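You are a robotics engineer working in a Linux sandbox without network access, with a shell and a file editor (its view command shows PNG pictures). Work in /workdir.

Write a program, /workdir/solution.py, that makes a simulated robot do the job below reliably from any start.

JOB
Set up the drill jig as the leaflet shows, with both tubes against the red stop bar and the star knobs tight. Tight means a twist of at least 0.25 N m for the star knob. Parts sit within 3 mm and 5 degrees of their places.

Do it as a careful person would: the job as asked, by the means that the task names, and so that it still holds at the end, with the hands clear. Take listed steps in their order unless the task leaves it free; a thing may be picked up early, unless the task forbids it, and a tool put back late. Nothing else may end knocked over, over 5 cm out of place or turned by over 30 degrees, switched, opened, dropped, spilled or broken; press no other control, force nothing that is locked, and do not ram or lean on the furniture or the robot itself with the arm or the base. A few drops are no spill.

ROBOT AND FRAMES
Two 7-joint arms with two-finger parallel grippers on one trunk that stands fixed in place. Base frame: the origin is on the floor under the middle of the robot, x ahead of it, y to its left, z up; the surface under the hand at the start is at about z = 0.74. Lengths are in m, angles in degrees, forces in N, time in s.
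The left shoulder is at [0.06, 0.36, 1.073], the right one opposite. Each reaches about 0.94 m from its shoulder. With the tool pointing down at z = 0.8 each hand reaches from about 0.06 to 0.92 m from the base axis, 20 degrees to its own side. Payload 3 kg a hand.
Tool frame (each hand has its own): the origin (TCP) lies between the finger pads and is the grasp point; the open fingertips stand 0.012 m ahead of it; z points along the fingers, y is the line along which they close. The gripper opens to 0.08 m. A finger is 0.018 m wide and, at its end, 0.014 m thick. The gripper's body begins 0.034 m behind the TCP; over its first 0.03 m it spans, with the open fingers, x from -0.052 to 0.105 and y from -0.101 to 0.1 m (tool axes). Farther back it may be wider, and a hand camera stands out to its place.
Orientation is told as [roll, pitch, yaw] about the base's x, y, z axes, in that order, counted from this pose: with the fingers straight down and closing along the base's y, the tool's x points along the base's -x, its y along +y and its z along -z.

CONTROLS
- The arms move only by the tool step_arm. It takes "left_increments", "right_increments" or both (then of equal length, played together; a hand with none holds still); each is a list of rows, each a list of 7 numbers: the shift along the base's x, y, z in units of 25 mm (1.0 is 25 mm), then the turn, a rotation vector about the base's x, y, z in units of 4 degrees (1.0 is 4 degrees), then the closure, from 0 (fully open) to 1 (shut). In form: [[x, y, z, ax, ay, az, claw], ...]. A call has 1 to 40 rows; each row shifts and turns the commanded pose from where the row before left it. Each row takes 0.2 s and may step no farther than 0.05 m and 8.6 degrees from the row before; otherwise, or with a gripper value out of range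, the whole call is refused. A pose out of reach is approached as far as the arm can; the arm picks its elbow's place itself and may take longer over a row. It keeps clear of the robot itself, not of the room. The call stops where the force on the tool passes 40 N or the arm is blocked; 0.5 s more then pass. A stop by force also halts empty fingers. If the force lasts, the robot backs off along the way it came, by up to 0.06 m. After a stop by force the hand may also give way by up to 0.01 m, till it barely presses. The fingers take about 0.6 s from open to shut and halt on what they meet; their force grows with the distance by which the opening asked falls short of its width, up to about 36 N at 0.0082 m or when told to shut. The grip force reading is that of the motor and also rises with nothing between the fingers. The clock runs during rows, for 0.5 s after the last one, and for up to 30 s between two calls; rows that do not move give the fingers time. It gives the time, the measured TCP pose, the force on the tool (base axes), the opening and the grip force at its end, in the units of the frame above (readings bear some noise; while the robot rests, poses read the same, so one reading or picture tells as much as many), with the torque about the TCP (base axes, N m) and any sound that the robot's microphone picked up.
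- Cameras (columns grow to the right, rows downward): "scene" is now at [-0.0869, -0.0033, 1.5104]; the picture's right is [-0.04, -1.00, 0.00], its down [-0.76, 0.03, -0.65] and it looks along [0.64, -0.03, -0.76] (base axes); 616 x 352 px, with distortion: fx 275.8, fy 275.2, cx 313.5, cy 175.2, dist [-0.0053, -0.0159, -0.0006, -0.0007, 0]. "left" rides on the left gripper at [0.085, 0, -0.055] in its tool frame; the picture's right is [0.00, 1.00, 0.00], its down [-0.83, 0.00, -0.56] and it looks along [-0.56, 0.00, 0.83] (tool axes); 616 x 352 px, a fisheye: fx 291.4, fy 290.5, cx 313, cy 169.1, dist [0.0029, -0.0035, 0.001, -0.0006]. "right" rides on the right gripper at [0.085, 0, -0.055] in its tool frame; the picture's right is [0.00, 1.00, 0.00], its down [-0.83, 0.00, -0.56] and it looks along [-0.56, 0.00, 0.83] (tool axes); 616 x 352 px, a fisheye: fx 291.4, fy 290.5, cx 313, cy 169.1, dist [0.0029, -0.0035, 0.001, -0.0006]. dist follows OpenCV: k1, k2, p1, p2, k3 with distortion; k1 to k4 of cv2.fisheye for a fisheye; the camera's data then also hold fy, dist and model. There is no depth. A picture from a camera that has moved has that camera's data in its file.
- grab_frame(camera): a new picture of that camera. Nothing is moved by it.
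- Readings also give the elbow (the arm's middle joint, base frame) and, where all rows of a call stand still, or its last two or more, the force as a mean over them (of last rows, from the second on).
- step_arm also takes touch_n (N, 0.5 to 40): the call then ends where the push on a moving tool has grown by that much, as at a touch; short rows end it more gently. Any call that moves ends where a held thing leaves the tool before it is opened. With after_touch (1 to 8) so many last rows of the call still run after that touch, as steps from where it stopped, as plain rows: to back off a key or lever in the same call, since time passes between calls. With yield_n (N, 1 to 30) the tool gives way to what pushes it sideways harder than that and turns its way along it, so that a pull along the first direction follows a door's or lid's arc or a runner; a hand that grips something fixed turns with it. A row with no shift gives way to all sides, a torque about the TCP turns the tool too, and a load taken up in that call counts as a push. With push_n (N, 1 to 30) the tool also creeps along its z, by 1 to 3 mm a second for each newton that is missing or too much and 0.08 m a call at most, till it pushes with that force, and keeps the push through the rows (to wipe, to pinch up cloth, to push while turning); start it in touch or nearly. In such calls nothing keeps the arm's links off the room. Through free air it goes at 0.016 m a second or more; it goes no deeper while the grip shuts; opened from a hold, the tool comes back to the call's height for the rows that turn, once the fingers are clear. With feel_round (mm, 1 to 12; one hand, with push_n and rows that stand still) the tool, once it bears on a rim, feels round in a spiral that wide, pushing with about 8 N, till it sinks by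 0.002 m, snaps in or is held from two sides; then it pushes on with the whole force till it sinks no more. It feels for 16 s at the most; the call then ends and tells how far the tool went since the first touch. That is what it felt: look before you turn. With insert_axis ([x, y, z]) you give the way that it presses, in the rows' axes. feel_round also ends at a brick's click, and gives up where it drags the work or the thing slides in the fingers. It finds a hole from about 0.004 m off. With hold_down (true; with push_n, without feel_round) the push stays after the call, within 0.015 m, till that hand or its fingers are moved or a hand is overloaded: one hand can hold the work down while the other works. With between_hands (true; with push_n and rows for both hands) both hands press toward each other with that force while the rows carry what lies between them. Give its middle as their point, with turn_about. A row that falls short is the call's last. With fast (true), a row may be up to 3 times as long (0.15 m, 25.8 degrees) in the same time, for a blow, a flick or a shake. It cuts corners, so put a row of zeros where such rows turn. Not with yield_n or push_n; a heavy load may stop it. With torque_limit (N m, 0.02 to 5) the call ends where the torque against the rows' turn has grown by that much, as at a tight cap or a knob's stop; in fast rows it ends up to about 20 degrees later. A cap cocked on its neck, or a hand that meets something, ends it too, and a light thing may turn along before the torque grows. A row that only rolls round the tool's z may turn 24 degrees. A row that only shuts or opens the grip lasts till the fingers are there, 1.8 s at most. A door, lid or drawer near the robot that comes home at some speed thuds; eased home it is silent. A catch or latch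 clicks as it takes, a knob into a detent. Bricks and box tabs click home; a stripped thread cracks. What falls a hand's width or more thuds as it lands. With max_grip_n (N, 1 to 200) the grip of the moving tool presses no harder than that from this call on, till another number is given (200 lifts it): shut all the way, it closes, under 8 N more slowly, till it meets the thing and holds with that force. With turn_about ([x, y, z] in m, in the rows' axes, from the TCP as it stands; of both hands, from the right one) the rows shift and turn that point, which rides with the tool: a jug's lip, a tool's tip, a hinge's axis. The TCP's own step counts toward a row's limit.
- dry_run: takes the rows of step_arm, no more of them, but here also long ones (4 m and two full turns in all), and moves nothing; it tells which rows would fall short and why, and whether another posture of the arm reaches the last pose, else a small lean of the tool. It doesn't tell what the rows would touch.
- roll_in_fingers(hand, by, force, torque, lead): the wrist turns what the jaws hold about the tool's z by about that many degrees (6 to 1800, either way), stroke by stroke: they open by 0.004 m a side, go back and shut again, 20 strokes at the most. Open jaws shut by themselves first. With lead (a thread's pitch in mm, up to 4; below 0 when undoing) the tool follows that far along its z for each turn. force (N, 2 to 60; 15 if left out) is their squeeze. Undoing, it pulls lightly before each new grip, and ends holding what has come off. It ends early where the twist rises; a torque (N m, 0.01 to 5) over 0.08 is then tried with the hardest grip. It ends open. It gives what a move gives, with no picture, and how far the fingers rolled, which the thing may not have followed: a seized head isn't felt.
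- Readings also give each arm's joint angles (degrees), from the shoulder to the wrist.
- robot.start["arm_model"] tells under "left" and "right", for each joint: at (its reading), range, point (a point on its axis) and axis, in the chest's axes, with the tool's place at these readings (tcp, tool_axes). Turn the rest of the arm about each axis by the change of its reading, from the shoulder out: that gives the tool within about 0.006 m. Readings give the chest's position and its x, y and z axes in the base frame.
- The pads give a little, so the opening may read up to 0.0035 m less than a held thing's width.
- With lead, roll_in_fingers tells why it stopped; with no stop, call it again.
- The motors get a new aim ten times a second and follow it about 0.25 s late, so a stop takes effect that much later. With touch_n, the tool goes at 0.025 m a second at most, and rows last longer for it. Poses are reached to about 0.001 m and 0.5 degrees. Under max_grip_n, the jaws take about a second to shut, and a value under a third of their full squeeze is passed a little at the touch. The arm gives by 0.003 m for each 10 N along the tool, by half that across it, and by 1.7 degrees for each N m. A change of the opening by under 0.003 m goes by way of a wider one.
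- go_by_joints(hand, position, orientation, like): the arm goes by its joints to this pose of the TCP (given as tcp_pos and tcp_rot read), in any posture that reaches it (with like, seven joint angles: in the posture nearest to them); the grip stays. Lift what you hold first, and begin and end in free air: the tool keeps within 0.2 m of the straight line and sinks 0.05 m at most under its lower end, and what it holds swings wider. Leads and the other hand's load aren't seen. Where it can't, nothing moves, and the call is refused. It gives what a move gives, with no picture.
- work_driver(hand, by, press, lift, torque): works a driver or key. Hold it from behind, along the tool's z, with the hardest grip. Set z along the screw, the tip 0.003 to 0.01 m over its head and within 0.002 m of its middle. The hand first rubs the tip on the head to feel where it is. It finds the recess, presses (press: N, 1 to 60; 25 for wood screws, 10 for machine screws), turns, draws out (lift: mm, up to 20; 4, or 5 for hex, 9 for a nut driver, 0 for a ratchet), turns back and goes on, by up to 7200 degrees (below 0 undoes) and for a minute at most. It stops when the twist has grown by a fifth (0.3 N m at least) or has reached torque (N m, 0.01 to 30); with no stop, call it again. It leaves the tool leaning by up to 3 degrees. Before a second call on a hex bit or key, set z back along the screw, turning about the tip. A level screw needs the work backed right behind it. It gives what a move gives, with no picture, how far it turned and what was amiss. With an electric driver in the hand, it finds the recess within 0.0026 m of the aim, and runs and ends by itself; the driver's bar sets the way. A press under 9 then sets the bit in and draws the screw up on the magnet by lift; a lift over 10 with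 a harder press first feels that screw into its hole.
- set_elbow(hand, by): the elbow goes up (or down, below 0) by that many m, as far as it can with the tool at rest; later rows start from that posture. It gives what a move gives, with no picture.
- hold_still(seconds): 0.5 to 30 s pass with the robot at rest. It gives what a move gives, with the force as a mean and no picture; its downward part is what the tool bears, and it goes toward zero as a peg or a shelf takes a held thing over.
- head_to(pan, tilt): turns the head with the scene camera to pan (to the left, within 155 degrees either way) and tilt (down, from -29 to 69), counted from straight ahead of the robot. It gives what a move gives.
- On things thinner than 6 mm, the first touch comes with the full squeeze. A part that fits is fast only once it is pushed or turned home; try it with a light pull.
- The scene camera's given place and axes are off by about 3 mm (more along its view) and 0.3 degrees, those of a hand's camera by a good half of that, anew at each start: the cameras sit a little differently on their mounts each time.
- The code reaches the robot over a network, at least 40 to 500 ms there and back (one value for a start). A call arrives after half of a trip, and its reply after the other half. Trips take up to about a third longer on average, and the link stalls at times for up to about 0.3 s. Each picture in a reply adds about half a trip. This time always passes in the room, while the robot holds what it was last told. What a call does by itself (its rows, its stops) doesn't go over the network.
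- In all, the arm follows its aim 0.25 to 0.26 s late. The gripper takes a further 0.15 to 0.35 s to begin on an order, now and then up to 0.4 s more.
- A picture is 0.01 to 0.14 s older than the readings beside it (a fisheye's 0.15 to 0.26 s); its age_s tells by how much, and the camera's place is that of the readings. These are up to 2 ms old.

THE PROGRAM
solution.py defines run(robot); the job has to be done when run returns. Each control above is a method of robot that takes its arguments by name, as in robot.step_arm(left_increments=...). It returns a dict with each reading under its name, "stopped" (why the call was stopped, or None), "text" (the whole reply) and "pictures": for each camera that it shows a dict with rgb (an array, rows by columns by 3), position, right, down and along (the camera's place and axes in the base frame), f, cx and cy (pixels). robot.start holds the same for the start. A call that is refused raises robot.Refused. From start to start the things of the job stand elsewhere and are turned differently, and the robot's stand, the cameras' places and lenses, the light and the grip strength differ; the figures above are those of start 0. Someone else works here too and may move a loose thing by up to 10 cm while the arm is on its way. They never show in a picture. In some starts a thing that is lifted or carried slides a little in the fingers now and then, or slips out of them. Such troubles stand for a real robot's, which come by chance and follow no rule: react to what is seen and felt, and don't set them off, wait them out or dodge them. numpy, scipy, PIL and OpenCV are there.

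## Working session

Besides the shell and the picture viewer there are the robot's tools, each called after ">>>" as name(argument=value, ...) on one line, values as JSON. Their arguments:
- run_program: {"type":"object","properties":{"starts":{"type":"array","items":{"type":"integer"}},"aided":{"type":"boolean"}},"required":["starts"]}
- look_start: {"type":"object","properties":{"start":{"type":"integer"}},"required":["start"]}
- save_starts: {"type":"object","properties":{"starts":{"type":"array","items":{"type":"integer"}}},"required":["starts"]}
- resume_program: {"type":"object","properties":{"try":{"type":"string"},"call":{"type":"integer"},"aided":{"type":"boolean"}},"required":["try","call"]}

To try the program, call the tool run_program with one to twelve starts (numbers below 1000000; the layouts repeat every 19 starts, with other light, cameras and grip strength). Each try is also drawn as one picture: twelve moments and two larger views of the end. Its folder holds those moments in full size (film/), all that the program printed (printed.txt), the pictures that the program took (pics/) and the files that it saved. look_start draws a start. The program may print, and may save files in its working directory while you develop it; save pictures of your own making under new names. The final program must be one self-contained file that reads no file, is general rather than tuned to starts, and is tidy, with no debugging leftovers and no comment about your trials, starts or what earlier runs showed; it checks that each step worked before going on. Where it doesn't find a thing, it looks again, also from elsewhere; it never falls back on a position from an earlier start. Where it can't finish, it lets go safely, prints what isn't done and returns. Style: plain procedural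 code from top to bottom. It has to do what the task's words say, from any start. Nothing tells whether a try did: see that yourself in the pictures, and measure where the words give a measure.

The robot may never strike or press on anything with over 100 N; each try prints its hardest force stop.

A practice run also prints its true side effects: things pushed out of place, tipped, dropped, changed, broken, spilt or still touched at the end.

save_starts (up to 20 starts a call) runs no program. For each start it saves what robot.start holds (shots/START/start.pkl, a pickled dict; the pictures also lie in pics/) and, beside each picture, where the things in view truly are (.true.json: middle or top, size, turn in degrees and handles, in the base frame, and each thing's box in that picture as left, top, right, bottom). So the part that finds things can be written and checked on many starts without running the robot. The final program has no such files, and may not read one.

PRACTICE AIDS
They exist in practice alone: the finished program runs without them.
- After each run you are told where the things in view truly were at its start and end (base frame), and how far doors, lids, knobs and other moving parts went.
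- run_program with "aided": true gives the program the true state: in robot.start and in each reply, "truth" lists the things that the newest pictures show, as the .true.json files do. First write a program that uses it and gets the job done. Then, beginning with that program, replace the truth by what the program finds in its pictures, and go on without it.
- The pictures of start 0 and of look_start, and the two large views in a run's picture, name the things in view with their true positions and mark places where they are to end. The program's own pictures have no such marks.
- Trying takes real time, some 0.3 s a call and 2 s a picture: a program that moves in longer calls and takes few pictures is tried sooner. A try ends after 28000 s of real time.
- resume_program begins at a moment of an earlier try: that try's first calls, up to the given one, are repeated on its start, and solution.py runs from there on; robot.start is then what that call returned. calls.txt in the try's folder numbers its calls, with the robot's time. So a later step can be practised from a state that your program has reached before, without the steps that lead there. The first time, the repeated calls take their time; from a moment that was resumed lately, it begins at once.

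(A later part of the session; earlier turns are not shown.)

```bash
cd /workdir && ls && ls src dev runs && wc -l src/*.py solution.py && tail -40 solution.py
```

```text
dev
my
pics
runs
shots
solution.py
src
start0
dev:
both.sh
build.sh
cal3.pkl
data.py
drop.py
ed.py
exp_survey.py
fit.py
gather.py
hunt_dev.py
mkdrop.sh
odd.sh
resume.py
run14.sh
show.py
slips.py
sol.py
t1.py
t10.py
t11.py
t12.py
t13.py
t14.py
t15.py
t16.py
t17.py
t18.py
t19.py
t2.py
t20.py
t21.py
t22.py
t23.py
t24.py
t25.py
t26.py
t27.py
t28.py
t29.py
t3.py
t30.py
t31.py
t32.py
t4.py
t5.py
t6.py
t7.py
t8.py
t9.py
trace.py
vis.py
xlib.py

runs:
002_start3
003_start3
004_start3
005_start3
006_start3
007_start3
008_start3
009_start3
010_start0
010_start1
010_start2
010_start3
011_start10
011_start2
011_start4
011_start5
011_start6
011_start7
011_start8
011_start9
012_start11
012_start12
012_start13
012_start14
012_start15
012_start16
012_start17
012_start18
013_start7
014_start7
015_start7
015_start9
016_start20
016_start22
016_start24
016_start25
016_start29
016_start30
016_start33
016_start37
017_start38
017_start50
018_start21
018_start23
018_start27
018_start31
018_start41
018_start44
019_start41
020_start32
020_start34
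020_start35
020_start52
021_start21
021_start27
021_start31
021_start34
021_start35
021_start44
022_start39
022_start43
022_start45
022_start47
022_start48
022_start49

src:
10_geometry.py
20_camera.py
25_room.py
30_arm.py
35_find.py
37_hunt.py
40_setup.py
50_plan.py
60_handle.py
70_job.py
   281 src/10_geometry.py
   219 src/20_camera.py
    57 src/25_room.py
   237 src/30_arm.py
   242 src/35_find.py
    92 src/37_hunt.py
   179 src/40_setup.py
   262 src/50_plan.py
   289 src/60_handle.py
    95 src/70_job.py
  2095 solution.py
  4048 total
        picture = take_picture(put["hand"]); tool = tool_pose(put["hand"]); tr = _truth(kind, tool[:3, 3])
        if tr: _say("TRUE in hand", kind, np.round((apply(inverse(tool), np.array(tr["centre"])) - middle_of(kind, held)) * 1000, 1), "tilt", tr["tilt"], "yaw", tr["yaw"], "op%.1f" % (opening(put["hand"]) * 1000))
        _keep("hand", pics=[_slim(picture)], kind=kind, held=held, tool=tool, opening=opening(put["hand"]))
    look(); r = _carry(kind, held, put, pose); look()
    return r
def _truth(kind, near):
    things = [t for t in world["reading"].get("truth") or [] if kind.split()[-1] in t["name"].split()[-1]]
    return min(things, key=lambda t: length(np.array(t["centre"]) - near)) if things else None
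_stock = take_stock
def take_stock(*a):
    _stock(*a)
    for th in parts("loose"): _say("   ", _f(th))
    _say("missing", missing_parts())
_step = do_step
def do_step(step):
    pickle.dump(_state(), open("world_%02d_call%d.pkl" % (STEPS.index(step), _T["calls"]), "wb"))
    return _step(step)
_run = run
def run(robot):
    try: _run(robot)
    except Exception: _say(traceback.format_exc()); raise
    _say("END")


import base64, zlib
def get_ready(robot):
    world.update(pickle.loads(zlib.decompress(base64.b64decode("eJzNWXlcE9cWDhBAEEWtfUXL44HlVbCCWhF9lHBT8mBEEJGqFQpClsFJDEnMgoC4oVDQsYKM4oIV61KqSPGBGxqGUrFuvOKCra3sm7gASouKim9mkiDSDERe/+j9g9/9nXPune+753zn3vxYy9zW+i6DGqswJ5TJlUcrMGomhqOU1MyYq8TCMSeIbT2dGlCJo3WY0++lWyD2CChvbHzdbIgdqbI7Nf9eEgTuaPaC2HMnXyFGOcS2le3/yZK1HEZN5VzJUpjcitytRLBWG6mdwJR1cYnWqp3A9LFsG9234EFjS9g6a1RkH6vIXmsN1+5AoJRJhRKlDiXII2nZnYIAwYEkAjG0AzbErWw4ez00KYVw+94O56dEQeD63YKl2U8tNO7jrXX5qdkTIXAzc/O8mo8EELhx40XnCZ+vNO7b3bm37nh5E4syHZWffNEJgQu/bspdblVgkLtu9prLWz0mQeBa4xcbl1eLIHAiZM5vHT/7ECSZ3FihQsdRB/nVBO/oS+KYlIEQG0Og/YET2mKS34/jeTB2jOlZYwhPiTDrwnyVEN6e+E3G8Noajbuk6IdRl50jiNWn0dVOjsMhkHxmxw/1iR9Tbvye+QX/8CsE86Jnq9NeZjpCoPbSp18nl07UrMZPtlo/lUPE6pJ7D7o5Pa9/+4/IgQ45jJopxEIBTLFM1QwYNVHyZZj+08E3Gqv+6Wt5CEYtlFKpOIIbC/eekO48IDDevf6eLcel3xHorLqvD4ay93xhFaEK4VKEEhpiSlW163tkLR2A2NN1k7d0KguhZBcG4S90lrlqSl0Q2w2l5AYj5n9tfSGj+isLH1hZNO5z8XXEGayE8Mr5ZLXVESoYv7c45kKhxl1+aw3vRN4qCL9O1hqbEOhVbuNj+MUmjbueLNDq6xB+viw6rDv3FwiUtlRG/fjxI4PcTQE7yFKH8NKKpsiPU2dC4MDNfcT2UQS9cbSiAn1FhVd8NT1rZHEtBNqapz3JTnPtR+8GZ/LB+Fgx0SJ+PFz+5fpGIs6DEohmdSXhm4BYElaH7cFqT3cIZFGV4axZ3Xo18KPyGTnEmYQmfZ5RtQPCa728Q9v49prVN4lj+tfiURB40PXC4aWrX79vT+pX433KFZnQR02Io/7TwPPC0kkAMPJ+f/282lL7kdcFol8/AwFSEQLiI7BCiaF/k6iiZXGuEXypHHaNVomVQq5czo3DUKsIOcyXShRKuYqvxDIw1JSKxFBziUATkoH5M5IwjhEP+xwLxpz8jfxNkjAkCDUVKONkMLnEOGoWlpqi8ZqgRp5YYGDgnJfEoP74M5QYL5VjowPowrG9V+8+Hl9S5Gdl/MFDgBFulMkXc1f0uVp76ehaQK9BhTJ5Qi51DSN8ZB4STKJDFuiwMf2ZyRgSlsrRSI7RARgGjT8/juSFCIaE0PbuwZZLkaD/jrpZyeqKdXs+DMJpEdrfbSdP2BCEqKmCD0tg7K9+kkQpR0tVEuXgeV/QyPq+52U7aAqqqcjd5o2Prtw94fJngWBK3V53FuaFr/P12G2zyRsYFdafekHEvTPz74KX/ovAaJfrOcyv/YFUFrHamxeIC4rDsMt+i/AAP5kTGRdf8W1ISuU8g0514LzntlTVvSR2HGs0pyF52zQQ+1PMd78HTMKxczOCY2csBDcyXX5t2DYNl+xEW8k48yc7vh3ha4svgpcgs+yDQFzTqXEv/CeB7VuYuw772YJdx0c/IuM+neqR7btLYRhCxV8/48wVUqmASrgesGQTCiFaj9ur1oOE62s8VtmH/u0lszvmJenZzqao6ykfcrftRGzQZ15ea8V5Xk0j09l0idTFTl2/xEt566jX7KrNbG2JKrk8MaGlucT7is8Vc+VEd6RA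zhoYJGeYc3lN/Ni8FoAlE1HEM1vMVQ6sycJxiQd+J3JeOb8zvqNYCK6ee4h8OLKzOOuj6oyO+CbA9amR3y0W4mhMIUTGMUty9nwAcUB3Q8IG29DT4OmY9TPX9vzmlZs+puiwLwcfyWLsJ2soLnRF6/vT7gySKW3vMFMiQslS6iVIte5lQokAQ/JRpkyqIOAXEM1FSRJBTaOEsbAAU5G5LELNxTA3SgwrMeTMQBQ9j9jsdulqB14NjgviRn0DxO57vuvYr1Z/z1sY4JB9H3hr7LiXNu6wOu/iIs/nrAmrbMM4KzOAyeInsPfti6xnQdcqlbbP1TroiVdrqbM2hCJyFlFrUVsqorlisb2cy182CPDlU6wyu4mz3MoXHUrczQORa0bnpYN69f22+MhZu+pBmsaOy7VxZ8uq4SmRHawlpWv/Uya6gLPUdo93BtezHu7vRKpDO3qBu7rVDwW4hVLFgw3B3b7BLquTwCMYbmZb5yQGQZ9czI+MbVDne3eHOVm3AL7GjuviQufHJQc8bmBdO6pW7T9zEa95Wzj8XmoDa9/NiMwJzQ29uJf6NwwF9zCFUiqz5xEqGhg2L1gjAa0kcJ0Uwn+5cuzMqiagk0CbRhK9UlgywTwjPO0S0EmA+RYliWKdFBSH3rPeN9UwKSBnUbMooVJJFDl5oxKvLAzJQY5whlkEVnUjijatsMnKlxCSwVLJ6yyGiE7RkmWSSRqEKJ3m785flJeQ3kyr+YKs5yu7ttFrnrXzH8fm+7Uamp9qpEbDbVltxlGbpFYNN6QhFWnUsTFTcAUC8WB86BJ3pM35SHJGM23iYrO3jX/WfJ42cSNGyQ6WGZy4V3xC7Jqvrdna8kc+yMOhEbmq8rNDttATOVduFm/KzaAl8pITPWyTgc24LxGTZM67xjP/RCJLjRQWcVGNtES8LT0rnz2gz0inbN2l0iFkJLUtZKpzbdOfR2RzytaEUB49EStbj3nDd9JnpOnAapeUIWTEregq4ja1UY9UiCtSzpUNUSkLqqzKTBLoWxxSWHLafmQpLZ0udEQc/sWbK3+u5yZkSsx9PXlpHloLOyjYayUVNNK2MB+Z38PH++lb2HvdU28GDqGFics3ZhwUNejJiwXxdJHbL5NIeYPk5qedJzvPz24Cn7oxWpybWvAdaswYjl3JmvE2551dymqdHdzSxi26jLgEpJ9g2asd/J4XlOErWgNu8nuOqWH15g8eKY/03pq/Jb/JbY+aiqXUo0tL7NFCt1gRT5shDSXRFCMGY2AueZGm4TPT7oCcPQsz5YmNeIpfOT/qydes+5CN84fr6sA3Gjv4Vhu3YH1xlUNdISv454nfQ7nJuL2vdfpz7IR6Zv6Y2W352b1c1JVvwkXkTgLVErGODVqdNP41IqglT85VKOx5KgUyxCuzYP3y85Fp9Ffmyb0YfNvpKG29TZn99Lhp4ZvXW1V70YVbT/V0ZoKTmHih/T+cxlrMuZAA02tIVSsIODm6lJbTniIfj90Fb87Js8T15OQiPZxE4wctOLrGlida5fBLHH1jO7R9j2mS+1HaxiZZeW3cxC1vziXYNc0tIUvPhSMKGpQLXV4WdzFEG7fS11puTHH6CUv6vJwMcXv7yyHkxee/o/ZVuOpp0iKfQbmkM34M2TIvWp34d7stAWg7sPcwv1IhLcNvmbrN68lqARumu4SmBeWodXZtHH54+ehxs37OAT3kb1sinyvYYx1r7OWsuNrJjGlQDuu06NfjGxIMvT9fawTDR6R2rePU9dJRweiwKK5QrJJT/4tAzaKFCgU1JS4hvT/aCWI2bBiv9eQ3AIcovOuK/Bw+KebsW1ab71AfTMa4Ktf/AQP6WwQ="))),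 robot=robot, reading=robot.start)
    world["maps"] = height_maps(world["things"]); _T["calls"] = 852
    return True
def fetch_out_early(): pass
_ALL = list(STEPS)
def run(robot):
    get_ready(robot)
    try:
        if missing_parts(): take_stock()
        for step in _ALL[12:13]:
            if not do_step(step): print("Not done", step); break
    except Exception: _say(traceback.format_exc()); raise
    for hand in HANDS: park(hand)
    _say("END")
```

>>> resume_program(try="022_start39", call=852, aided=true)

```text
start 39: the program ran to its end; ended at 6941 s after 2802 calls; force stops 0; side effects: none; picture: runs/023_start39/film.png
truly, at the start (base frame, m): tube saddle middle [0.487, 0.212, 0.755], turned -178.0 degrees; tube saddle middle [0.53, 0.329, 0.755], turned 45.0 degrees; tube saddle middle [0.549, 0.153, 0.755], turned 167.0 degrees; tube saddle middle [0.564, 0.45, 0.755], turned -31.0 degrees; stop bar middle [0.63, 0.345, 0.762], turned -148.0 degrees; undrilled tube middle [0.69, -0.2, 0.77], turned -90.0 degrees; undrilled tube middle [0.75, -0.2, 0.77], turned -90.0 degrees; clamp strap middle [0.77, 0.298, 0.748], turned 12.0 degrees; drill bush middle [0.483, -0.015, 0.751], turned 10.0 degrees; drill bush middle [0.836, -0.099, 0.751], turned -85.0 degrees; clamp strap middle [0.537, 0.608, 0.748], turned -53.0 degrees; drill bush middle [0.806, 0.054, 0.751], turned -63.0 degrees; drill bush middle [0.763, 0.019, 0.751], turned 67.0 degrees; star knob middle [0.546, -0.01, 0.758], turned 99.0 degrees; star knob middle [0.475, -0.168, 0.758], turned 168.0 degrees; leaflet middle [0.986, 0.015, 0.873], turned -93.0 degrees
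truly, at the end (base frame, m): tube saddle middle [0.636, 0.02, 0.771], turned 90.0 degrees; tube saddle middle [0.636, 0.18, 0.771], turned 90.0 degrees; tube saddle middle [0.704, 0.18, 0.771], turned -90.0 degrees; tube saddle middle [0.704, 0.02, 0.771], turned -90.0 degrees; stop bar middle [0.67, 0.209, 0.778], turned 90.0 degrees; undrilled tube middle [0.704, 0.098, 0.79], turned -90.0 degrees; undrilled tube middle [0.65, -0.133, 0.763], turned -77.0 degrees; clamp strap middle [0.8, 0.217, 0.748], turned 13.0 degrees; drill bush middle [0.703, 0.142, 0.815], turned -38.0 degrees; drill bush middle [0.636, 0.142, 0.809], turned -51.0 degrees; clamp strap middle [0.67, 0.142, 0.804], turned 89.0 degrees; drill bush middle [0.638, 0.057, 0.767], turned 23.0 degrees; drill bush middle [0.637, 0.058, 0.79], turned 67.0 degrees; star knob middle [0.546, -0.01, 0.758], turned 99.0 degrees; star knob middle [0.475, -0.168, 0.758], turned 168.0 degrees
Not done ('brass bush', -34, -42, 47.2, 0)
```

```bash
cd /workdir && cat src/10_geometry.py src/25_room.py
```

```text
"""Sets up the drill jig as its leaflet shows.

Order: four saddles, stop bar, two tubes, two straps, two black bushes, two brass bushes, two
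star knobs. Things are found by fitting their known shapes to camera pictures. Poses are 4 x 4
matrices in metres; shapes are given in millimetres.
"""
import itertools
import math
import re

import cv2
import numpy as np
from scipy.spatial import ConvexHull
from scipy.spatial.transform import Rotation

MM = 0.001
CELL = 2 * MM
HANDS = ("left", "right")
SIDE = {"left": 1, "right": -1}
DOWN = np.diag([-1.0, 1.0, -1.0, 1.0])

# What the program knows at the moment: the last readings, calibration, and the things found.
world = {}


# ---------------------------------------------------------------------------- poses

def shift(x=0.0, y=0.0, z=0.0):
    pose = np.eye(4)
    pose[:3, 3] = x, y, z
    return pose


def spin(vector):
    """The pose turned by a rotation vector in radians."""
    pose = np.eye(4)
    pose[:3, :3] = cv2.Rodrigues(np.asarray(vector, float))[0]
    return pose


def turn(axis, degrees):
    return spin(np.eye(3)["xyz".index(axis)] * math.radians(degrees))


def inverse(pose):
    return np.linalg.inv(pose)


def apply(pose, points):
    return points @ pose[:3, :3].T + pose[:3, 3]


def placed_at(pose, place):
    pose = pose.copy()
    pose[:3, 3] = place
    return pose


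def turn_between(a, b):
    """The rotation vector in degrees (base axes) that takes pose a to pose b."""
    return Rotation.from_matrix(b[:3, :3] @ a[:3, :3].T).as_rotvec(degrees=True)


def length(vector):
    return float(np.linalg.norm(vector))


def unit(vectors):
    return vectors / (np.linalg.norm(vectors, axis=-1, keepdims=True) + 1e-12)


def angle(a, b):
    return math.degrees(math.acos(np.clip(unit(a) @ unit(b), -1, 1)))


def heading(vector):
    return math.degrees(math.atan2(vector[1], vector[0]))


# ---------------------------------------------------------------------------- shapes

def prism(outline, low, high, axis=2, smooth=False):
    """An outline drawn out along an axis: its edges, and the planes of its convex hull."""
    outline = np.array(outline, float)
    following = np.roll(outline, -1, 0)
    if np.sum(outline[:, 0] * following[:, 1] - outline[:, 1] * following[:, 0]) < 0:
        outline = outline[::-1]
    axes = np.roll(np.eye(3), 2 - axis, axis=0)
    foot, top = (np.c_[outline, np.full(len(outline), z)] @ axes * MM for z in (low, high))
    run = np.roll(foot, -1, 0) - foot
    walls = unit(np.cross(run, axes[2]))
    edges = []
    for i, wall in enumerate(walls):
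        edges.append((foot[i], foot[i] + run[i], wall, -axes[2], False))
        edges.append((top[i], top[i] + run[i], wall, axes[2], False))
        edges.append((foot[i], top[i], wall, walls[i - 1], smooth))
    hull = ConvexHull(outline * MM).equations
    return {"edges": edges, "corners": np.vstack([foot, top]),
            "normals": np.vstack([hull[:, :2] @ axes[:2], -axes[2], axes[2]]),
            "offsets": np.r_[-hull[:, 2], -low * MM, high * MM]}


def block(x0, x1, y0, y1, z0, z1):
    return prism([(x0, y0), (x1, y0), (x1, y1), (x0, y1)], z0, z1)


def circle(a, b, radius, sides, lobe=0.0):
    around = np.arange(sides) * 2 * np.pi / sides
    radius = radius + lobe * np.cos(6 * around)
    return np.c_[a + radius * np.cos(around), b + radius * np.sin(around)]


def rod(a, b, radius, low, high, axis=2, sides=24):
    return prism(circle(a, b, radius, sides), low, high, axis, smooth=True)


def rim(outline, level, axis=2, facing=1):
    """A line on a flat face, such as the mouth of a hole."""
    axes = np.roll(np.eye(3), 2 - axis, axis=0)
    points = np.c_[outline, np.full(len(outline), level)] @ axes * MM
    normal = facing * axes[2]
    return {"edges": [(points[i - 1], points[i], normal, normal, False) for i in range(len(points))]}


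def inside(solids, points):
    found = np.zeros(len(points), bool)
    for solid in solids:
        found |= (points @ solid["normals"].T < solid["offsets"]).all(1)
    return found


def hidden(solids, eye, points):
    """Which points the solids hide from the eye."""
    found = np.zeros(len(points), bool)
    ways = unit(eye - points)
    for solid in solids:
        room = solid["offsets"] - 0.2 * MM - points @ solid["normals"].T
        slope = ways @ solid["normals"].T
        slope[np.abs(slope) < 1e-9] = 1e-9
        crossing = room / slope
        found |= np.where(slope < 0, crossing, 0).max(1).clip(0) < np.where(slope > 0, crossing, 9).min(1)
    return found


def shape(pieces, spacing=2.0):
    """Solids and rims as one shape, with points spread along the edges that can be seen."""
    solids = [piece for piece in pieces if "normals" in piece]
    samples = []
    for piece in pieces:
        rows = []
        for start, end, face_a, face_b, smooth in piece["edges"]:
            count = max(1, round(length(end - start) / MM / spacing))
            rows += [np.r_[start + (i + 0.5) / count * (end - start), unit(end - start), face_a, face_b, smooth]
                     for i in range(count)]
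        rows = np.array(rows)
        if "normals" in piece:
            others = [solid for solid in solids if solid is not piece]
            points, a, b = rows[:, :3], rows[:, 6:9], rows[:, 9:12]
            rows = rows[~(inside(others, points + (a - b) * 0.1 * MM) | inside(others, points + (b - a) * 0.1 * MM))]
        samples.append(rows)
    rows = np.vstack(samples)
    corners = np.vstack([solid["corners"] for solid in solids])
    middle = (corners.min(0) + corners.max(0)) / 2
    return {"points": rows[:, :3], "ways": rows[:, 3:6], "face_a": rows[:, 6:9], "face_b": rows[:, 9:12],
            "smooth": rows[:, 12] > 0, "solids": solids, "corners": corners, "middle": middle,
            "radius": np.linalg.norm(corners - middle, axis=1).max()}


def skin(solids, spacing):
    """Points all over the surface of the solids."""
    points = []
    for solid in solids:
        for a, b, c in solid["corners"][ConvexHull(solid["corners"]).simplices]:
            count = math.ceil(max(length(b - a), length(c - a), length(c - b)) / (spacing * MM))
            points += [a + (i * (b - a) + j * (c - a)) / count
                       for i in range(count + 1) for j in range(count + 1 - i)]
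    points = np.array(points)
    corners = np.vstack([solid["corners"] for solid in solids])
    return np.vstack([corners, points[np.unique(np.round(points / (spacing * MM)), axis=0, return_index=True)[1]]])


def eyelets(apart):
    return [piece for y in (-apart, apart) for piece in (rod(0, y, 6.75, 0, 8), rim(circle(0, y, 3.5, 12), 8))]


# A part's z points up as it sits in the jig and its y runs along its length.
BUSH = shape([rod(0, 0, 9.2, 11.5, 23), rod(0, 0, 5.8, 0, 11.5), rim(circle(0, 0, 3, 12), 23)])
SHAPES = {
    "saddle": shape([prism([(0, 0), (15 * s, 0), (15 * s, 30), (13.5 * s, 30), (0, 16.5)], -12, 12, 0)
                     for s in (1, -1)] + eyelets(20.6)),
    "stop bar": shape([block(-8, 8, -50, 50, 0, 44.5)] + eyelets(55.6), 3),
    "tube": shape([rod(0, 0, 12.5, -100, 100, 1, 32), rim(circle(0, 0, 10.5, 24), 100, 1),
                   rim(circle(0, 0, 10.5, 24), -100, 1, -1)], 4),
    "strap": shape([block(-13, 13, -49, 49, 4, 16)]
                   + [prism([(a * s, 0), (b * s, 0), (c * s, 4), (a * s, 4)], -13, 13, 0)
                      for s in (1, -1) for a, b, c in ((49, 44.6, 40.6), (19, 23.4, 27.4))]
                   + [rim(circle(0, y, radius, 16), level, 2, facing) for level, facing in ((16, 1), (4, -1))
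                      for y, radius in ((-34, 6.3), (0, 4.3), (34, 6.3))], 3),
    "black bush": BUSH,
    "brass bush": BUSH,
    "star knob": shape([prism(circle(0, 0, 17.4, 48, -1.15), 25, 34.5, smooth=True),
                        prism(circle(0, 0, 15.6, 48, -1.05), 34.5, 37, smooth=True), rod(0, 0, 7, 0, 25)]),
}


def resting(form, attitude):
    """The pose in which the shape, so turned, lies on the plane z = 0 with its middle over the origin."""
    x, y, _ = apply(attitude, form["middle"])
    return shift(-x, -y, -apply(attitude, form["corners"])[:, 2].min()) @ attitude


def middle_of(kind, pose):
    return apply(pose, SHAPES[kind]["middle"])


def turned(kind, pose, degrees):
    """A part's pose after a turn about the vertical through its middle."""
    middle = middle_of(kind, pose)
    return shift(*middle) @ turn("z", degrees) @ shift(*-middle) @ pose


MATERIALS = {"stop bar": "red", "strap": "blue", "tube": "steel", "star knob": "black", "saddle": "grey",
             "brass bush": "brass", "black bush": "black", "plate": "grey", "small rack": "steel", "tube rack": "grey",
             "leaflet": "white"}
COUNTS = {"stop bar": 1, "strap": 2, "tube": 2, "star knob": 2, "saddle": 4, "brass bush": 2, "black bush": 2}
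ROUND = ("black bush", "brass bush", "star knob")

# The ways in which a part can lie; the first is the way it sits in the jig. Each has the axis and angle
# by which the part is tipped, the turn about the vertical after which it looks the same again, and the
# slant from which it drops into that lie when it is let go.
BUSH_LIES = (("y", 0, 1, 0), ("y", 90, 360, 30), ("y", 180, 1, 0))
LIES = {kind: [(resting(SHAPES[kind], turn(axis, tip)), repeat, slack) for axis, tip, repeat, slack in ways]
        for kind, ways in {
            "saddle": (("y", 0, 180, 30), ("y", 90, 360, 30), ("y", 180, 180, 0)),
            "stop bar": (("y", 0, 180, 0), ("y", 90, 360, 0), ("y", 180, 180, 0), ("x", 108.7, 360, 0)),
            "tube": (("y", 0, 180, 0),),
            "strap": (("y", 0, 180, 15), ("y", 90, 360, 0), ("y", 180, 180, 0), ("x", 90, 360, 0)),
            "black bush": BUSH_LIES, "brass bush": BUSH_LIES,
            "star knob": (("y", 0, 60, 0), ("y", 68, 360, 30), ("y", 180, 60, 0))}.items()}

# The base plate has its origin in the middle of its top face, and its y points to the stop bar.
PLATE_THICKNESS = 16
PLATE = shape([block(-80, 80, -145, 145, -PLATE_THICKNESS, 0)]
              + [rod(0, y, 4, 0, 70, sides=16) for y in (-42, 42)]
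              + [rod(x * s, y, 2.5, 0, 11, sides=10) for s in (1, -1)
                 for x, y in ((13.4, 80), (54.6, 80), (13.4, -80), (54.6, -80), (55.6, 108.5))]
              + [rod(70 * s, 135 * t, 6, 0, 4, sides=12) for s in (1, -1) for t in (1, -1)], 4)
SMALL_RACK = shape([block(-50, 10, -89, 89, 0, 5), block(10, 50, -89, 89, 0, 15)]
                   + [rim(circle(30, y, 6.5, 12), 15) for y in (-75, -25, 25, 75)]
                   + [rod(-31, y, 3, 5, 17, sides=8) for y in (-40, 40)]
                   + [rod(-35, y, 5, 5, 8, sides=12) for y in (-77, 77)], 5)
TUBE_RACK = shape([block(-57, 57, -68.5, 68.5, 0, 4)] + [rod(x, 0, 4.5, 4, 7, sides=12) for x in (-49, 49)]
                  + [prism([(z, s * x) for z, x in profile], y, y + 11, 1) for y in (-65, 54) for s in (1, -1)
                     for profile in ([(4, 53), (27, 53), (27, 44.7), (12.3, 30), (4, 30)],
                                     [(4, 0), (27, 0), (27, 15.3), (12.3, 30), (4, 30)])], 5)
LEAFLET = shape([prism([(0, 0), (0, 3), (262, 143), (0, 180)], -210, 210, 1)], 10)
LEAFLET_FOOT = shape([block(0, 16, -210, 210, 0, 1)], 10)
BINS_BEHIND, BINS_HEIGHT = 0.288, 0.16
SHAPES.update({"plate": PLATE, "small rack": SMALL_RACK, "tube rack": TUBE_RACK, "leaflet": LEAFLET})


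def fingers(opening):
    half = opening / MM / 2
    return [prism([(s * half, 12.3), (s * (half + 14.5), 12.3), (s * (half + 14.5), -4.5), (s * half, -4.5)],
                  -9, 9, 0) for s in (1, -1)] + [
            prism([(s * (half + 4), -4.5), (s * (half + 14.5), 10), (s * (half + 26), -21), (s * (half + 26), -35),
                   (s * (half + 4), -35)], -10.5, 10.5, 0) for s in (1, -1)]


# The gripper's body, the box on its back, the camera and the wrist, in the tool frame.
HAND_BODY = [prism([(-34, -19), (-34, 19), (-100, 32), (-126, 32), (-126, -32), (-100, -32)], -103, 103, 1),
             block(-53, -25, -19, 19, -82, -41),
             prism([(-46, 92), (-65, 106), (-80, 87), (-60, 72)], -15, 15, 1),
             rod(0, 0, 46, -200, -105, sides=12), block(-30, 30, 0, 92, -162, -116)]
FINGERTIP = 0.0123
FINGER_HALF_WIDTH = 0.009
PAD_CENTRE = 0.0045
CAMERA_PLACE = np.array([0.085, 0.0, -0.055])
CAMERA_VIEW = np.array([-0.562, 0.0, 0.827])


# ---------------------------------------------------------------------------- room for the hand

MARGINS = (0, 2, 4, 6, 8, 12)
BODY_POINTS = np.vstack([skin(HAND_BODY[:3], 7), skin(HAND_BODY[3:], 14)])
FINGER_POINTS = skin(fingers(0.02), 4)


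def cells_of(points):
    """Row and column of each point in the maps of heights."""
    corner = world["plate"][:2, 3] - (0.45, 0.8)
    return np.clip(np.round((points[..., :2] - corner) / CELL).astype(int), 0, (499, 799))


def places_of(cells):
    return world["plate"][:2, 3] - (0.45, 0.8) + cells * CELL


def height_maps(things):
    """How high the things reach over each cell of the bench, once for each margin round them."""
    heights = np.full((500, 800), world["table"], np.float32)
    heights[cells_of(world["plate"][:3, 3] + BINS_BEHIND)[0]:] += BINS_HEIGHT
    for thing in things:
        pose = thing["pose"]
        for solid in SHAPES[thing["kind"]]["solids"]:
            span = cells_of(apply(pose, solid["corners"]))
            box = tuple(slice(low, high + 1) for low, high in zip(span.min(0), span.max(0)))
            normals = solid["normals"] @ pose[:3, :3].T
            room = solid["offsets"] + normals @ pose[:3, 3] - places_of(np.dstack(np.mgrid[box])) @ normals[:, :2].T
            slope = np.where(np.abs(normals[:, 2]) < 1e-6, 1e-6, normals[:, 2])
            top, bottom = (room / slope)[..., slope > 0].min(-1), (room / slope)[..., slope < 0].max(-1)
            heights[box] = np.maximum(heights[box], np.where(top > bottom, top, 0))
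    return [cv2.dilate(heights, cv2.getStructuringElement(cv2.MORPH_ELLIPSE, (margin + 1,) * 2)) for margin in MARGINS]


def room_under(points, heights):
    rows, columns = cells_of(points).T
    return points[:, 2] - heights[rows, columns]


def hand_points(width):
    spread = FINGER_POINTS + np.sign(FINGER_POINTS) * (0, width / 2 - 0.01, 0)
    return np.vstack([spread, BODY_POINTS])


def clearance(pose, width, maps):
    """By how many millimetres sideways the hand, so far open, clears the things; below zero where it meets one."""
    points = apply(pose, hand_points(width))
    lowest = points[:, 2] - np.where(np.arange(len(points)) < len(FINGER_POINTS), 1, 3) * MM
    rows, columns = cells_of(points).T
    clear = -1
    for margin, heights in zip(MARGINS, maps):
        if (lowest < heights[rows, columns]).any():
            break
        clear = margin
    return clear
```

```bash
cd /workdir && cat src/50_plan.py src/70_job.py
```

```text
# ---------------------------------------------------------------------------- choosing a grasp

# Ways to grip a part, best first: the axis along which the fingers close, the part's width there,
# and where on the part the middle of the pads may go (x, y, z).
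BUSH_GRIPS = (("x", 18.4, [(0, y, z) for y in (0, -4, 4) for z in (21.3, 18, 24.5, 14)]),
              ("x", 11.6, [(0, y, -0.5) for y in (0, -4, 4)] + [(0, 0, 2)]), ("z", 23, [(0, y, 11.5) for y in (0, -4, 4)]))
GRIPS = {"saddle": (("x", 24, [(0, 0, 13), (0, 0, 16)]),
                    ("y", 30, [(0, 0, 21.5), (0, 0, 26), (4, 0, 22), (-4, 0, 22)]),
                    ("y", 54.7, [(x, 0, 4) for x in (0, -3, 3)])),
         "stop bar": (("x", 16, [(0, y, 37.5) for y in (0, -10, 10, -25, 25)] + [(0, 0, 43), (0, 0, 18)]),
                      ("z", 44.5, [(x, y, 22.25) for y in (0, -20, 20) for x in (-5, 5)])),
         "tube": (("x", 25, [(0, y, z) for z in (0, 3, 5) for y in (0, -20, 20, -40, 40, -60, 60)]),),
         "strap": (("x", 26, [(0, y, z) for z in (10.5, 13.5) for y in (0, -12, 12, -24, 24)] + [(0, 0, 3.5)]),
                   ("z", 12, [(x, 0, 10) for x in (0, -4, 4)])),
         "black bush": BUSH_GRIPS, "brass bush": BUSH_GRIPS,
         "star knob": (("x", 35, [(0, 0, 31), (0, 0, 35), (0, 0, 27)]),
                       ("x", 14, [(0, y, z) for z in (10, 5) for y in (0, -3, 3)]))}
CLOSING = {"x": np.eye(4), "y": turn("z", 90), "z": turn("y", 90) @ turn("x", 90)}
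TILTS = sorted({*range(0, 360, 15), 5, 10, 22, 338, 350, 355})
PART_POINTS = {kind: skin(SHAPES[kind]["solids"], 5) for kind in COUNTS}
RELEASE_GAP = 0.0035


def grasps(kind, every):
    """Tool poses in the part's frame, each with a name, the width held and a cost: the plain one, or every one."""
    found = []
    for rank, (axis, width, places) in enumerate(GRIPS[kind]):
        for place, tilt in itertools.product(places, TILTS):
            pose = shift(*np.multiply(place, MM)) @ CLOSING[axis] @ turn("x", tilt) @ shift(z=PAD_CENTRE)
            cost = rank + 0.3 * (place != places[0]) + math.dist(place, places[0]) / 20 + 0.7 * bool(tilt)
            found.append(((rank, place, tilt), pose @ turn("z", 90) @ DOWN, width * MM, cost))
    return found if every else found[:1]


def alike(kind, pose):
    """The poses that the part cannot be told from; of round parts, some that suit a grasp."""
    if kind == "tube":
        level = pose @ turn("y", math.degrees(math.atan2(pose[2, 0], pose[2, 2])))
        level = level if level[2, 2] > 0.5 else pose
        return [level @ turn("z", yaw) @ turn("y", roll) for yaw in (0, 180) for roll in (0, -8, 8, -18, 18, -30, 30)]
    if kind in ROUND and abs(pose[2, 2]) < 0.9:
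        level = pose @ turn("z", math.degrees(math.atan2(-pose[2, 0], pose[2, 1])))
        return [level @ turn("z", yaw + roll) for yaw in (0, 180) for roll in (0, -15, 15)]
    return [pose @ turn("z", yaw) for yaw in range(0, 360, 15 if kind in ROUND else 180)]


def has_room(kind, pose, maps):
    return room_under(apply(pose, PART_POINTS[kind]), maps[1]).min() > -3 * MM


def askew(kind, pose, maps):
    """The poses into which a long part is swung when the fingers close on it at a slant."""
    poses = []
    for sign in (1, -1) if kind in ("saddle", "stop bar", "strap") else ():
        for degrees in range(10, 51, 10):
            if not has_room(kind, turned(kind, pose, sign * degrees), maps):
                break
            poses += alike(kind, turned(kind, pose, sign * degrees))
    return poses


def approach_width(tool, width, maps, maps_without):
    """The opening with which to come down on a part that stands in the first maps, and the clearance."""
    best = (-1, width)
    shut = min(8, clearance(tool, width, maps_without))
    for wider in np.minimum(0.08, width + np.array([20, 14, 9, 30, 42, 56]) * MM):
        if best[0] < shut:
            best = max(best, (min(shut, clearance(tool, wider, maps)), wider), key=lambda item: item[0])
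    return best[::-1]


def holds(poses, choices, maps_without, maps=None):
    """For each hand and grasp, the cheapest way to hold a part at one of the poses.

    With maps that hold the part too, it is to be picked up there; otherwise it is to be let go there.
    """
    options = []
    for pose, (name, grasp, width, cost) in itertools.product(poses, choices):
        tool = pose @ grasp
        if tool[2, 2] > -0.25 or abs(tool[2, 1]) > 0.6:
            continue
        if maps is None:
            wider, clear = width + 2 * RELEASE_GAP, clearance(tool, width + 2 * RELEASE_GAP, maps_without)
        else:
            wider, clear = approach_width(tool, width, maps, maps_without)
        if clear >= 2:
            cost += 4 * ramp(clear, 8, 0) ** 2 + angle(tool[:3, 2], (0, 0, -1)) / 40 + 20 * ramp(wider - width, 0.02, 1)
            options.append({"name": name, "tool": tool, "part": pose, "grasp": grasp, "width": width,
                            "opening": wider, "cost": cost})
    best = {}
    for hand in HANDS if options else ():
        tools = np.array([option["tool"] for option in options])
        rough = np.round(np.c_[tools[:, :3, 3] / 0.02, tools[:, :3, :2].reshape(-1, 6) / 0.05])
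        _, first, which = np.unique(rough, axis=0, return_index=True, return_inverse=True)
        angles, strain = postures(hand, tools[first])
        strain += [trouble(hand, tool) for tool in tools[first]]
        for option, i in zip(options, which.ravel()):
            cost = option["cost"] + strain[i]
            if cost < best.get((hand, *option["name"]), {"cost": 30})["cost"]:
                best[(hand, *option["name"])] = dict(option, hand=hand, angles=angles[i], cost=cost)
    return best


def trouble(hand, tool):
    """The cost of reaching across to the other arm's side, and of having failed at such a pose before."""
    cost = 25 * ramp(-SIDE[hand] * tool[1, 3], 0.1, 0.4) ** 2
    for who, pose in world["failures"]:
        if who == hand and length(pose[:3, 3] - tool[:3, 3]) < 0.03:
            cost += 1 + 3 * (length(turn_between(pose, tool)) < 25)
    return cost


def pair_up(picks, puts, extra=0.0):
    """The cheapest way to pick and put with one hand and one grasp, as (cost, pick, put)."""
    pairs = [(picks[key]["cost"] + puts[key]["cost"] + extra, picks[key], puts[key]) for key in picks if key in puts]
    return min(pairs, key=lambda pair: pair[0], default=(np.inf, None, None))


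def free_spots(kind, maps):
    """A place on the bare bench for each hand, in easy reach and far from other things."""
    room = cv2.distanceTransform((maps[0] < world["table"] + MM).astype(np.uint8), cv2.DIST_L2, 5) * CELL
    places = places_of(np.dstack(np.indices(room.shape)))
    room = np.minimum(room, np.minimum(places - bench_area()[0], bench_area()[1] - places).min(-1))
    spots = []
    for hand in HANDS:
        far = np.linalg.norm(places - (0.52, 0.2 * SIDE[hand]), axis=-1)
        merit = np.minimum(room, SHAPES[kind]["radius"] + 0.06) - 0.2 * far - (room < SHAPES[kind]["radius"] + 0.01)
        spots.append(shift(*places[np.unravel_index(merit.argmax(), merit.shape)], world["table"]))
    return spots


def resting_holds(kind, choices, maps):
    """The ways to set a part down at a free spot: for each, which way up it lies and the holds there."""
    return [(lie, holds(alike(kind, spot @ turn("z", yaw) @ rest)[::3 if kind in ROUND else 1], choices, maps))
            for spot in free_spots(kind, maps) for lie, (rest, repeat, _) in enumerate(LIES[kind])
            for yaw in range(0, repeat, 60)]


def with_slack(stop, most):
    """More holds for setting a part down: those in which it is let go at a slant, to drop flat."""
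    more = {}
    for slack in sorted(range(-most, most + 1, 15), key=abs, reverse=True):
        for (*name, tilt), hold in stop.items():
            more[(*name, (tilt + slack) % 360)] = dict(hold, cost=hold["cost"] + abs(slack) / 10)
    return more


def ways_to_move(thing, goal, every, detours):
    """Moves for a loose part, as (cost, thing, pick, put, whether that is its goal).

    On a detour the part is set down at a free spot, perhaps another way up, to be gripped afresh.
    """
    kind, maps = thing["kind"], height_maps(without(thing))
    choices = grasps(kind, every)
    picks = holds(alike(kind, thing["pose"]), choices, maps, world["maps"])
    puts = holds(alike(kind, goal), choices, maps)
    if kind == "star knob":
        puts = {key: put for key, put in puts.items() if key[1] == key[-1] == 0}
    found = [] if thing.get("leaning") else [pair_up(picks, puts) + (True,)]
    if detours:
        slanting = holds(askew(kind, thing["pose"], maps), choices, maps, world["maps"])
        stops = resting_holds(kind, choices, maps)
        drops = [with_slack(stop, LIES[kind][lie][2]) for lie, stop in stops]
        onward = [pair_up(stop, puts)[0] for _, stop in stops]
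        for _ in range(2):
            onward = [min([direct] + [pair_up(stop, drop, 4 + rest)[0] for drop, rest in zip(drops, onward)])
                      for (_, stop), direct in zip(stops, onward)]
        for drop, rest in zip(drops, onward):
            found += [pair_up(picks, drop, 6 + rest) + (False,), pair_up(slanting, drop, 8 + rest) + (False,)]
    return [(cost, thing, pick, put, last) for cost, pick, put, last in found if np.isfinite(cost)]


def ways_to_grip(thing, others):
    """Every hold with which the part can be lifted from among the other things."""
    kind, maps = thing["kind"], height_maps(others)
    poses = alike(kind, thing["pose"]) + askew(kind, thing["pose"], maps)
    return holds(poses, grasps(kind, True), maps, height_maps(others + [thing]))


def ways_aside(thing, extra=0.0):
    """Moves that take a loose part to a free spot."""
    picks = ways_to_grip(thing, without(thing))
    stops = resting_holds(thing["kind"], grasps(thing["kind"], True), world["maps"]) if picks else ()
    pairs = [pair_up(picks, stop, extra + 2 * lie) for lie, stop in stops]
    return [(cost, thing, pick, put, False) for cost, pick, put in pairs if pick]


def cheapest(moves):
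    return min(moves, key=lambda move: move[0], default=None)


def plan(kind, goal):
    """The next move toward getting a part of this kind to the goal, or None."""
    world["maps"] = height_maps(world["things"])
    found = []
    for every, detours, good in ((False, False, 3), (True, False, 10), (True, True, np.inf)):
        for thing in parts("loose", kind):
            if not any(move[0] < min(good, 1.5 + 2 * every) for move in found):
                found += ways_to_move(thing, goal, every, detours)
        if any(move[0] < good for move in found):
            return cheapest(found)
    for thing in parts("loose", kind):
        if not thing.get("moved"):
            found += ways_aside(thing)
        if not found and ways_to_grip(thing, parts("fixed") + parts("fitted")):
            for other in parts("loose"):
                gap = min(length(other["pose"][:2, 3] - pose[:2, 3]) for pose in (thing["pose"], goal))
                gap -= SHAPES[other["kind"]]["radius"]
                if other["kind"] != kind and gap < 0.11 and not other.get("moved"):
                    found += ways_aside(other, 200 * gap)
    return cheapest(found)


def crowding(points, heights):
    """How closely a part with these points is hemmed in once it has dropped onto what is under it."""
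    points = points - (0, 0, max(0, room_under(points, heights).min()))
    around = (points[::len(points) // 40, None] + grid(36, 12)).reshape(-1, 3)
    around[:, 2] = points[:, 2].min() + 2 * MM
    return (-room_under(around, heights)).clip(0, 0.03).mean() / MM


def way_to_sweep(thing):
    """A stroke of the shut fingertips that brings a part into the open: as a hold, with its sinking and its way.

    The fingertips either push the part from behind or press on its top and drag it.
    """
    maps, points = height_maps(without(thing)), apply(thing["pose"], PART_POINTS[thing["kind"]])
    middle, tips = middle_of(thing["kind"], thing["pose"]), hand_points(0)[:len(FINGER_POINTS)]
    caught = np.sum(room_under(points, maps[0]) < -3 * MM)
    strokes = []
    for yaw in range(0, 360, 15):
        way = turn("z", yaw)[:3, 0]
        for far in np.arange(5, 71, 5) * MM:
            if np.sum(room_under(points + far * way, maps[0]) < -3 * MM) > caught + 2:
                break
            if far > 12 * MM:
                end = middle + far * way
                strokes.append((crowding(points + far * way, maps[0]) + 40 * length(end[:2] - (0.5, 0)) ** 3 + 10 * far, yaw, far))
    for _, yaw, far in sorted(strokes)[:60]:
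        way, local = turn("z", yaw)[:3, 0], apply(turn("z", -yaw), points - middle)
        top = middle[2] + local[np.abs(local[:, :2]).max(1) < 9 * MM, 2].max()
        behind = local[np.abs(local[:, 1]) < 12 * MM, 0].min() - 5 * MM
        choices = []
        for twist, tilt in itertools.product(range(0, 360, 45), (0, -20, 20, -35, 35)):
            attitude = turn("z", twist) @ turn("y", tilt) @ DOWN
            tip = apply(attitude, tips[tips[:, 2] > FINGERTIP - MM])
            lowest = tip[tip[:, 2] < tip[:, 2].min() + MM].mean(0)
            starts = [(np.r_[middle[:2], top + 6 * MM] - lowest, 7 * MM, far)]
            starts += [(np.r_[middle[:2] + (behind - ((tip - lowest) @ way).max()) * way[:2], height] - lowest, 0, far + 5 * MM)
                       for height in np.arange(points[:, 2].min() + 4 * MM, top - 3 * MM, 5 * MM)]
            for place, sink, stroke in starts:
                tool = placed_at(attitude, place)
                if all(clearance(shift(*(s * stroke * way - (0, 0, sink))) @ tool, 0, maps) >= 2 for s in np.linspace(0, 1, 5)):
                    cost = 1.5 if sink else 100 * (place[2] + lowest[2] - points[:, 2].min())
                    choices.append(((len(choices), sink, *stroke * way), tool, 0, cost))
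        options = holds([np.eye(4)], choices, world["maps"])
        if options:
            hold = min(options.values(), key=lambda hold: hold["cost"])
            return dict(hold, opening=0), hold["name"][1], np.array(hold["name"][2:])
    return None


# ---------------------------------------------------------------------------- the job

# The leaflet's steps: the part, and its seat on the plate (x, y, z in mm, and its turn).
STEPS = ([("saddle", x, y, 0, 90) for x in (34, -34) for y in (80, -80)] + [("stop bar", 0, 108.5, 0, 90)]
         + [("tube", x, 1, 34.2, 0) for x in (34, -34)] + [("strap", 0, y, 42.7, 90) for y in (42, -42)]
         + [(kind, x, y, 47.2, 0) for kind, y in (("black bush", 42), ("brass bush", -42)) for x in (34, -34)]
         + [("star knob", 0, y, 58.7, 0) for y in (42, -42)])


def seat_of(step):
    _, x, y, z, yaw = step
    return world["plate"] @ shift(x * MM, y * MM, z * MM) @ turn("z", yaw)


def get_ready(robot):
    """Finds the plate, calibrates the hands' cameras on it and finds the parts; tells whether that worked."""
    cameras = HANDS + ("scene",)
    world.update(robot=robot, reading=robot.start, arms=robot.start["arm_model"],
                 chest=np.array(robot.start["chest position"]), claw={hand: 0.0 for hand in HANDS},
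                 bias={camera: np.eye(4) for camera in cameras}, mount={camera: np.eye(4) for camera in cameras},
                 wood={}, table=0.74, plate=shift(1, 0, 0.756), things=[], failures=[], misses=[])
    world["maps"] = height_maps([])
    for hand in HANDS:
        park(hand)
    if not find_plate():
        return False
    world["maps"] = height_maps(world["things"])
    if not calibrate_hands():
        return False
    take_stock()
    return True


def fetch_out_early():
    """Moves to a free spot each part that the jig would hem in by the time that it is needed."""
    for thing in parts("loose"):
        kind = thing["kind"]
        last = max(number for number, step in enumerate(STEPS) if step[0] == kind)
        jig = parts("fixed") + [{"kind": step[0], "pose": seat_of(step)} for step in STEPS[:last]]
        if any(thing is other for other in world["things"]) and not ways_to_grip(thing, jig):
            move = cheapest(ways_aside(thing))
            if move and not move_part(*move[1:]):
                find_again(thing, seat_of(STEPS[last]))


def secure(thing, seat):
    """Finishes a part that sits in its seat; tells whether it is then done."""
    thing["pose"] = seat
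    world["maps"] = height_maps(world["things"])
    if thing["kind"] == "tube":
        return push_to_bar(thing)
    return thing["kind"] != "star knob" or try_tightness(thing)


def seated(kind, seat):
    return next((thing for thing in parts("loose", kind) if in_seat(kind, thing["pose"], seat)), None)


def do_step(step):
    """Gets a part into its seat, looking and planning afresh after each mishap; tells whether it is there."""
    kind, seat = step[0], seat_of(step)
    mishaps = 0
    for _ in range(30):
        thing = seated(kind, seat)
        if thing and secure(thing, seat):
            thing["state"] = "fitted"
            return True
        if not thing:
            for strap in parts("fitted", "strap"):
                if length(strap["pose"][:2, 3] - seat[:2, 3]) < 0.05:
                    square_strap(strap)
            move = plan(kind, seat)
            if move and move_part(*move[1:]):
                continue
            thing = move[1] if move else next((part for part in parts("loose", kind) if sweep(part)), None)
        mishaps += 1 if thing else 5
        if mishaps > 14 or thing and not find_again(thing, seat):
            break
        if not thing or mishaps % 5 == 0 and not seated(kind, seat):
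            take_stock()
    return False


def run(robot):
    if not get_ready(robot):
        print("Nothing is done: the jig's plate was not found.")
        return
    fetch_out_early()
    left_to_do = list(STEPS)
    while left_to_do and do_step(left_to_do[0]):
        left_to_do.pop(0)
    for hand in HANDS:
        park(hand)
    for kind, x, y, _, _ in left_to_do:
        print(f"Not done: the {kind} at ({x}, {y}) mm on the plate.")
```

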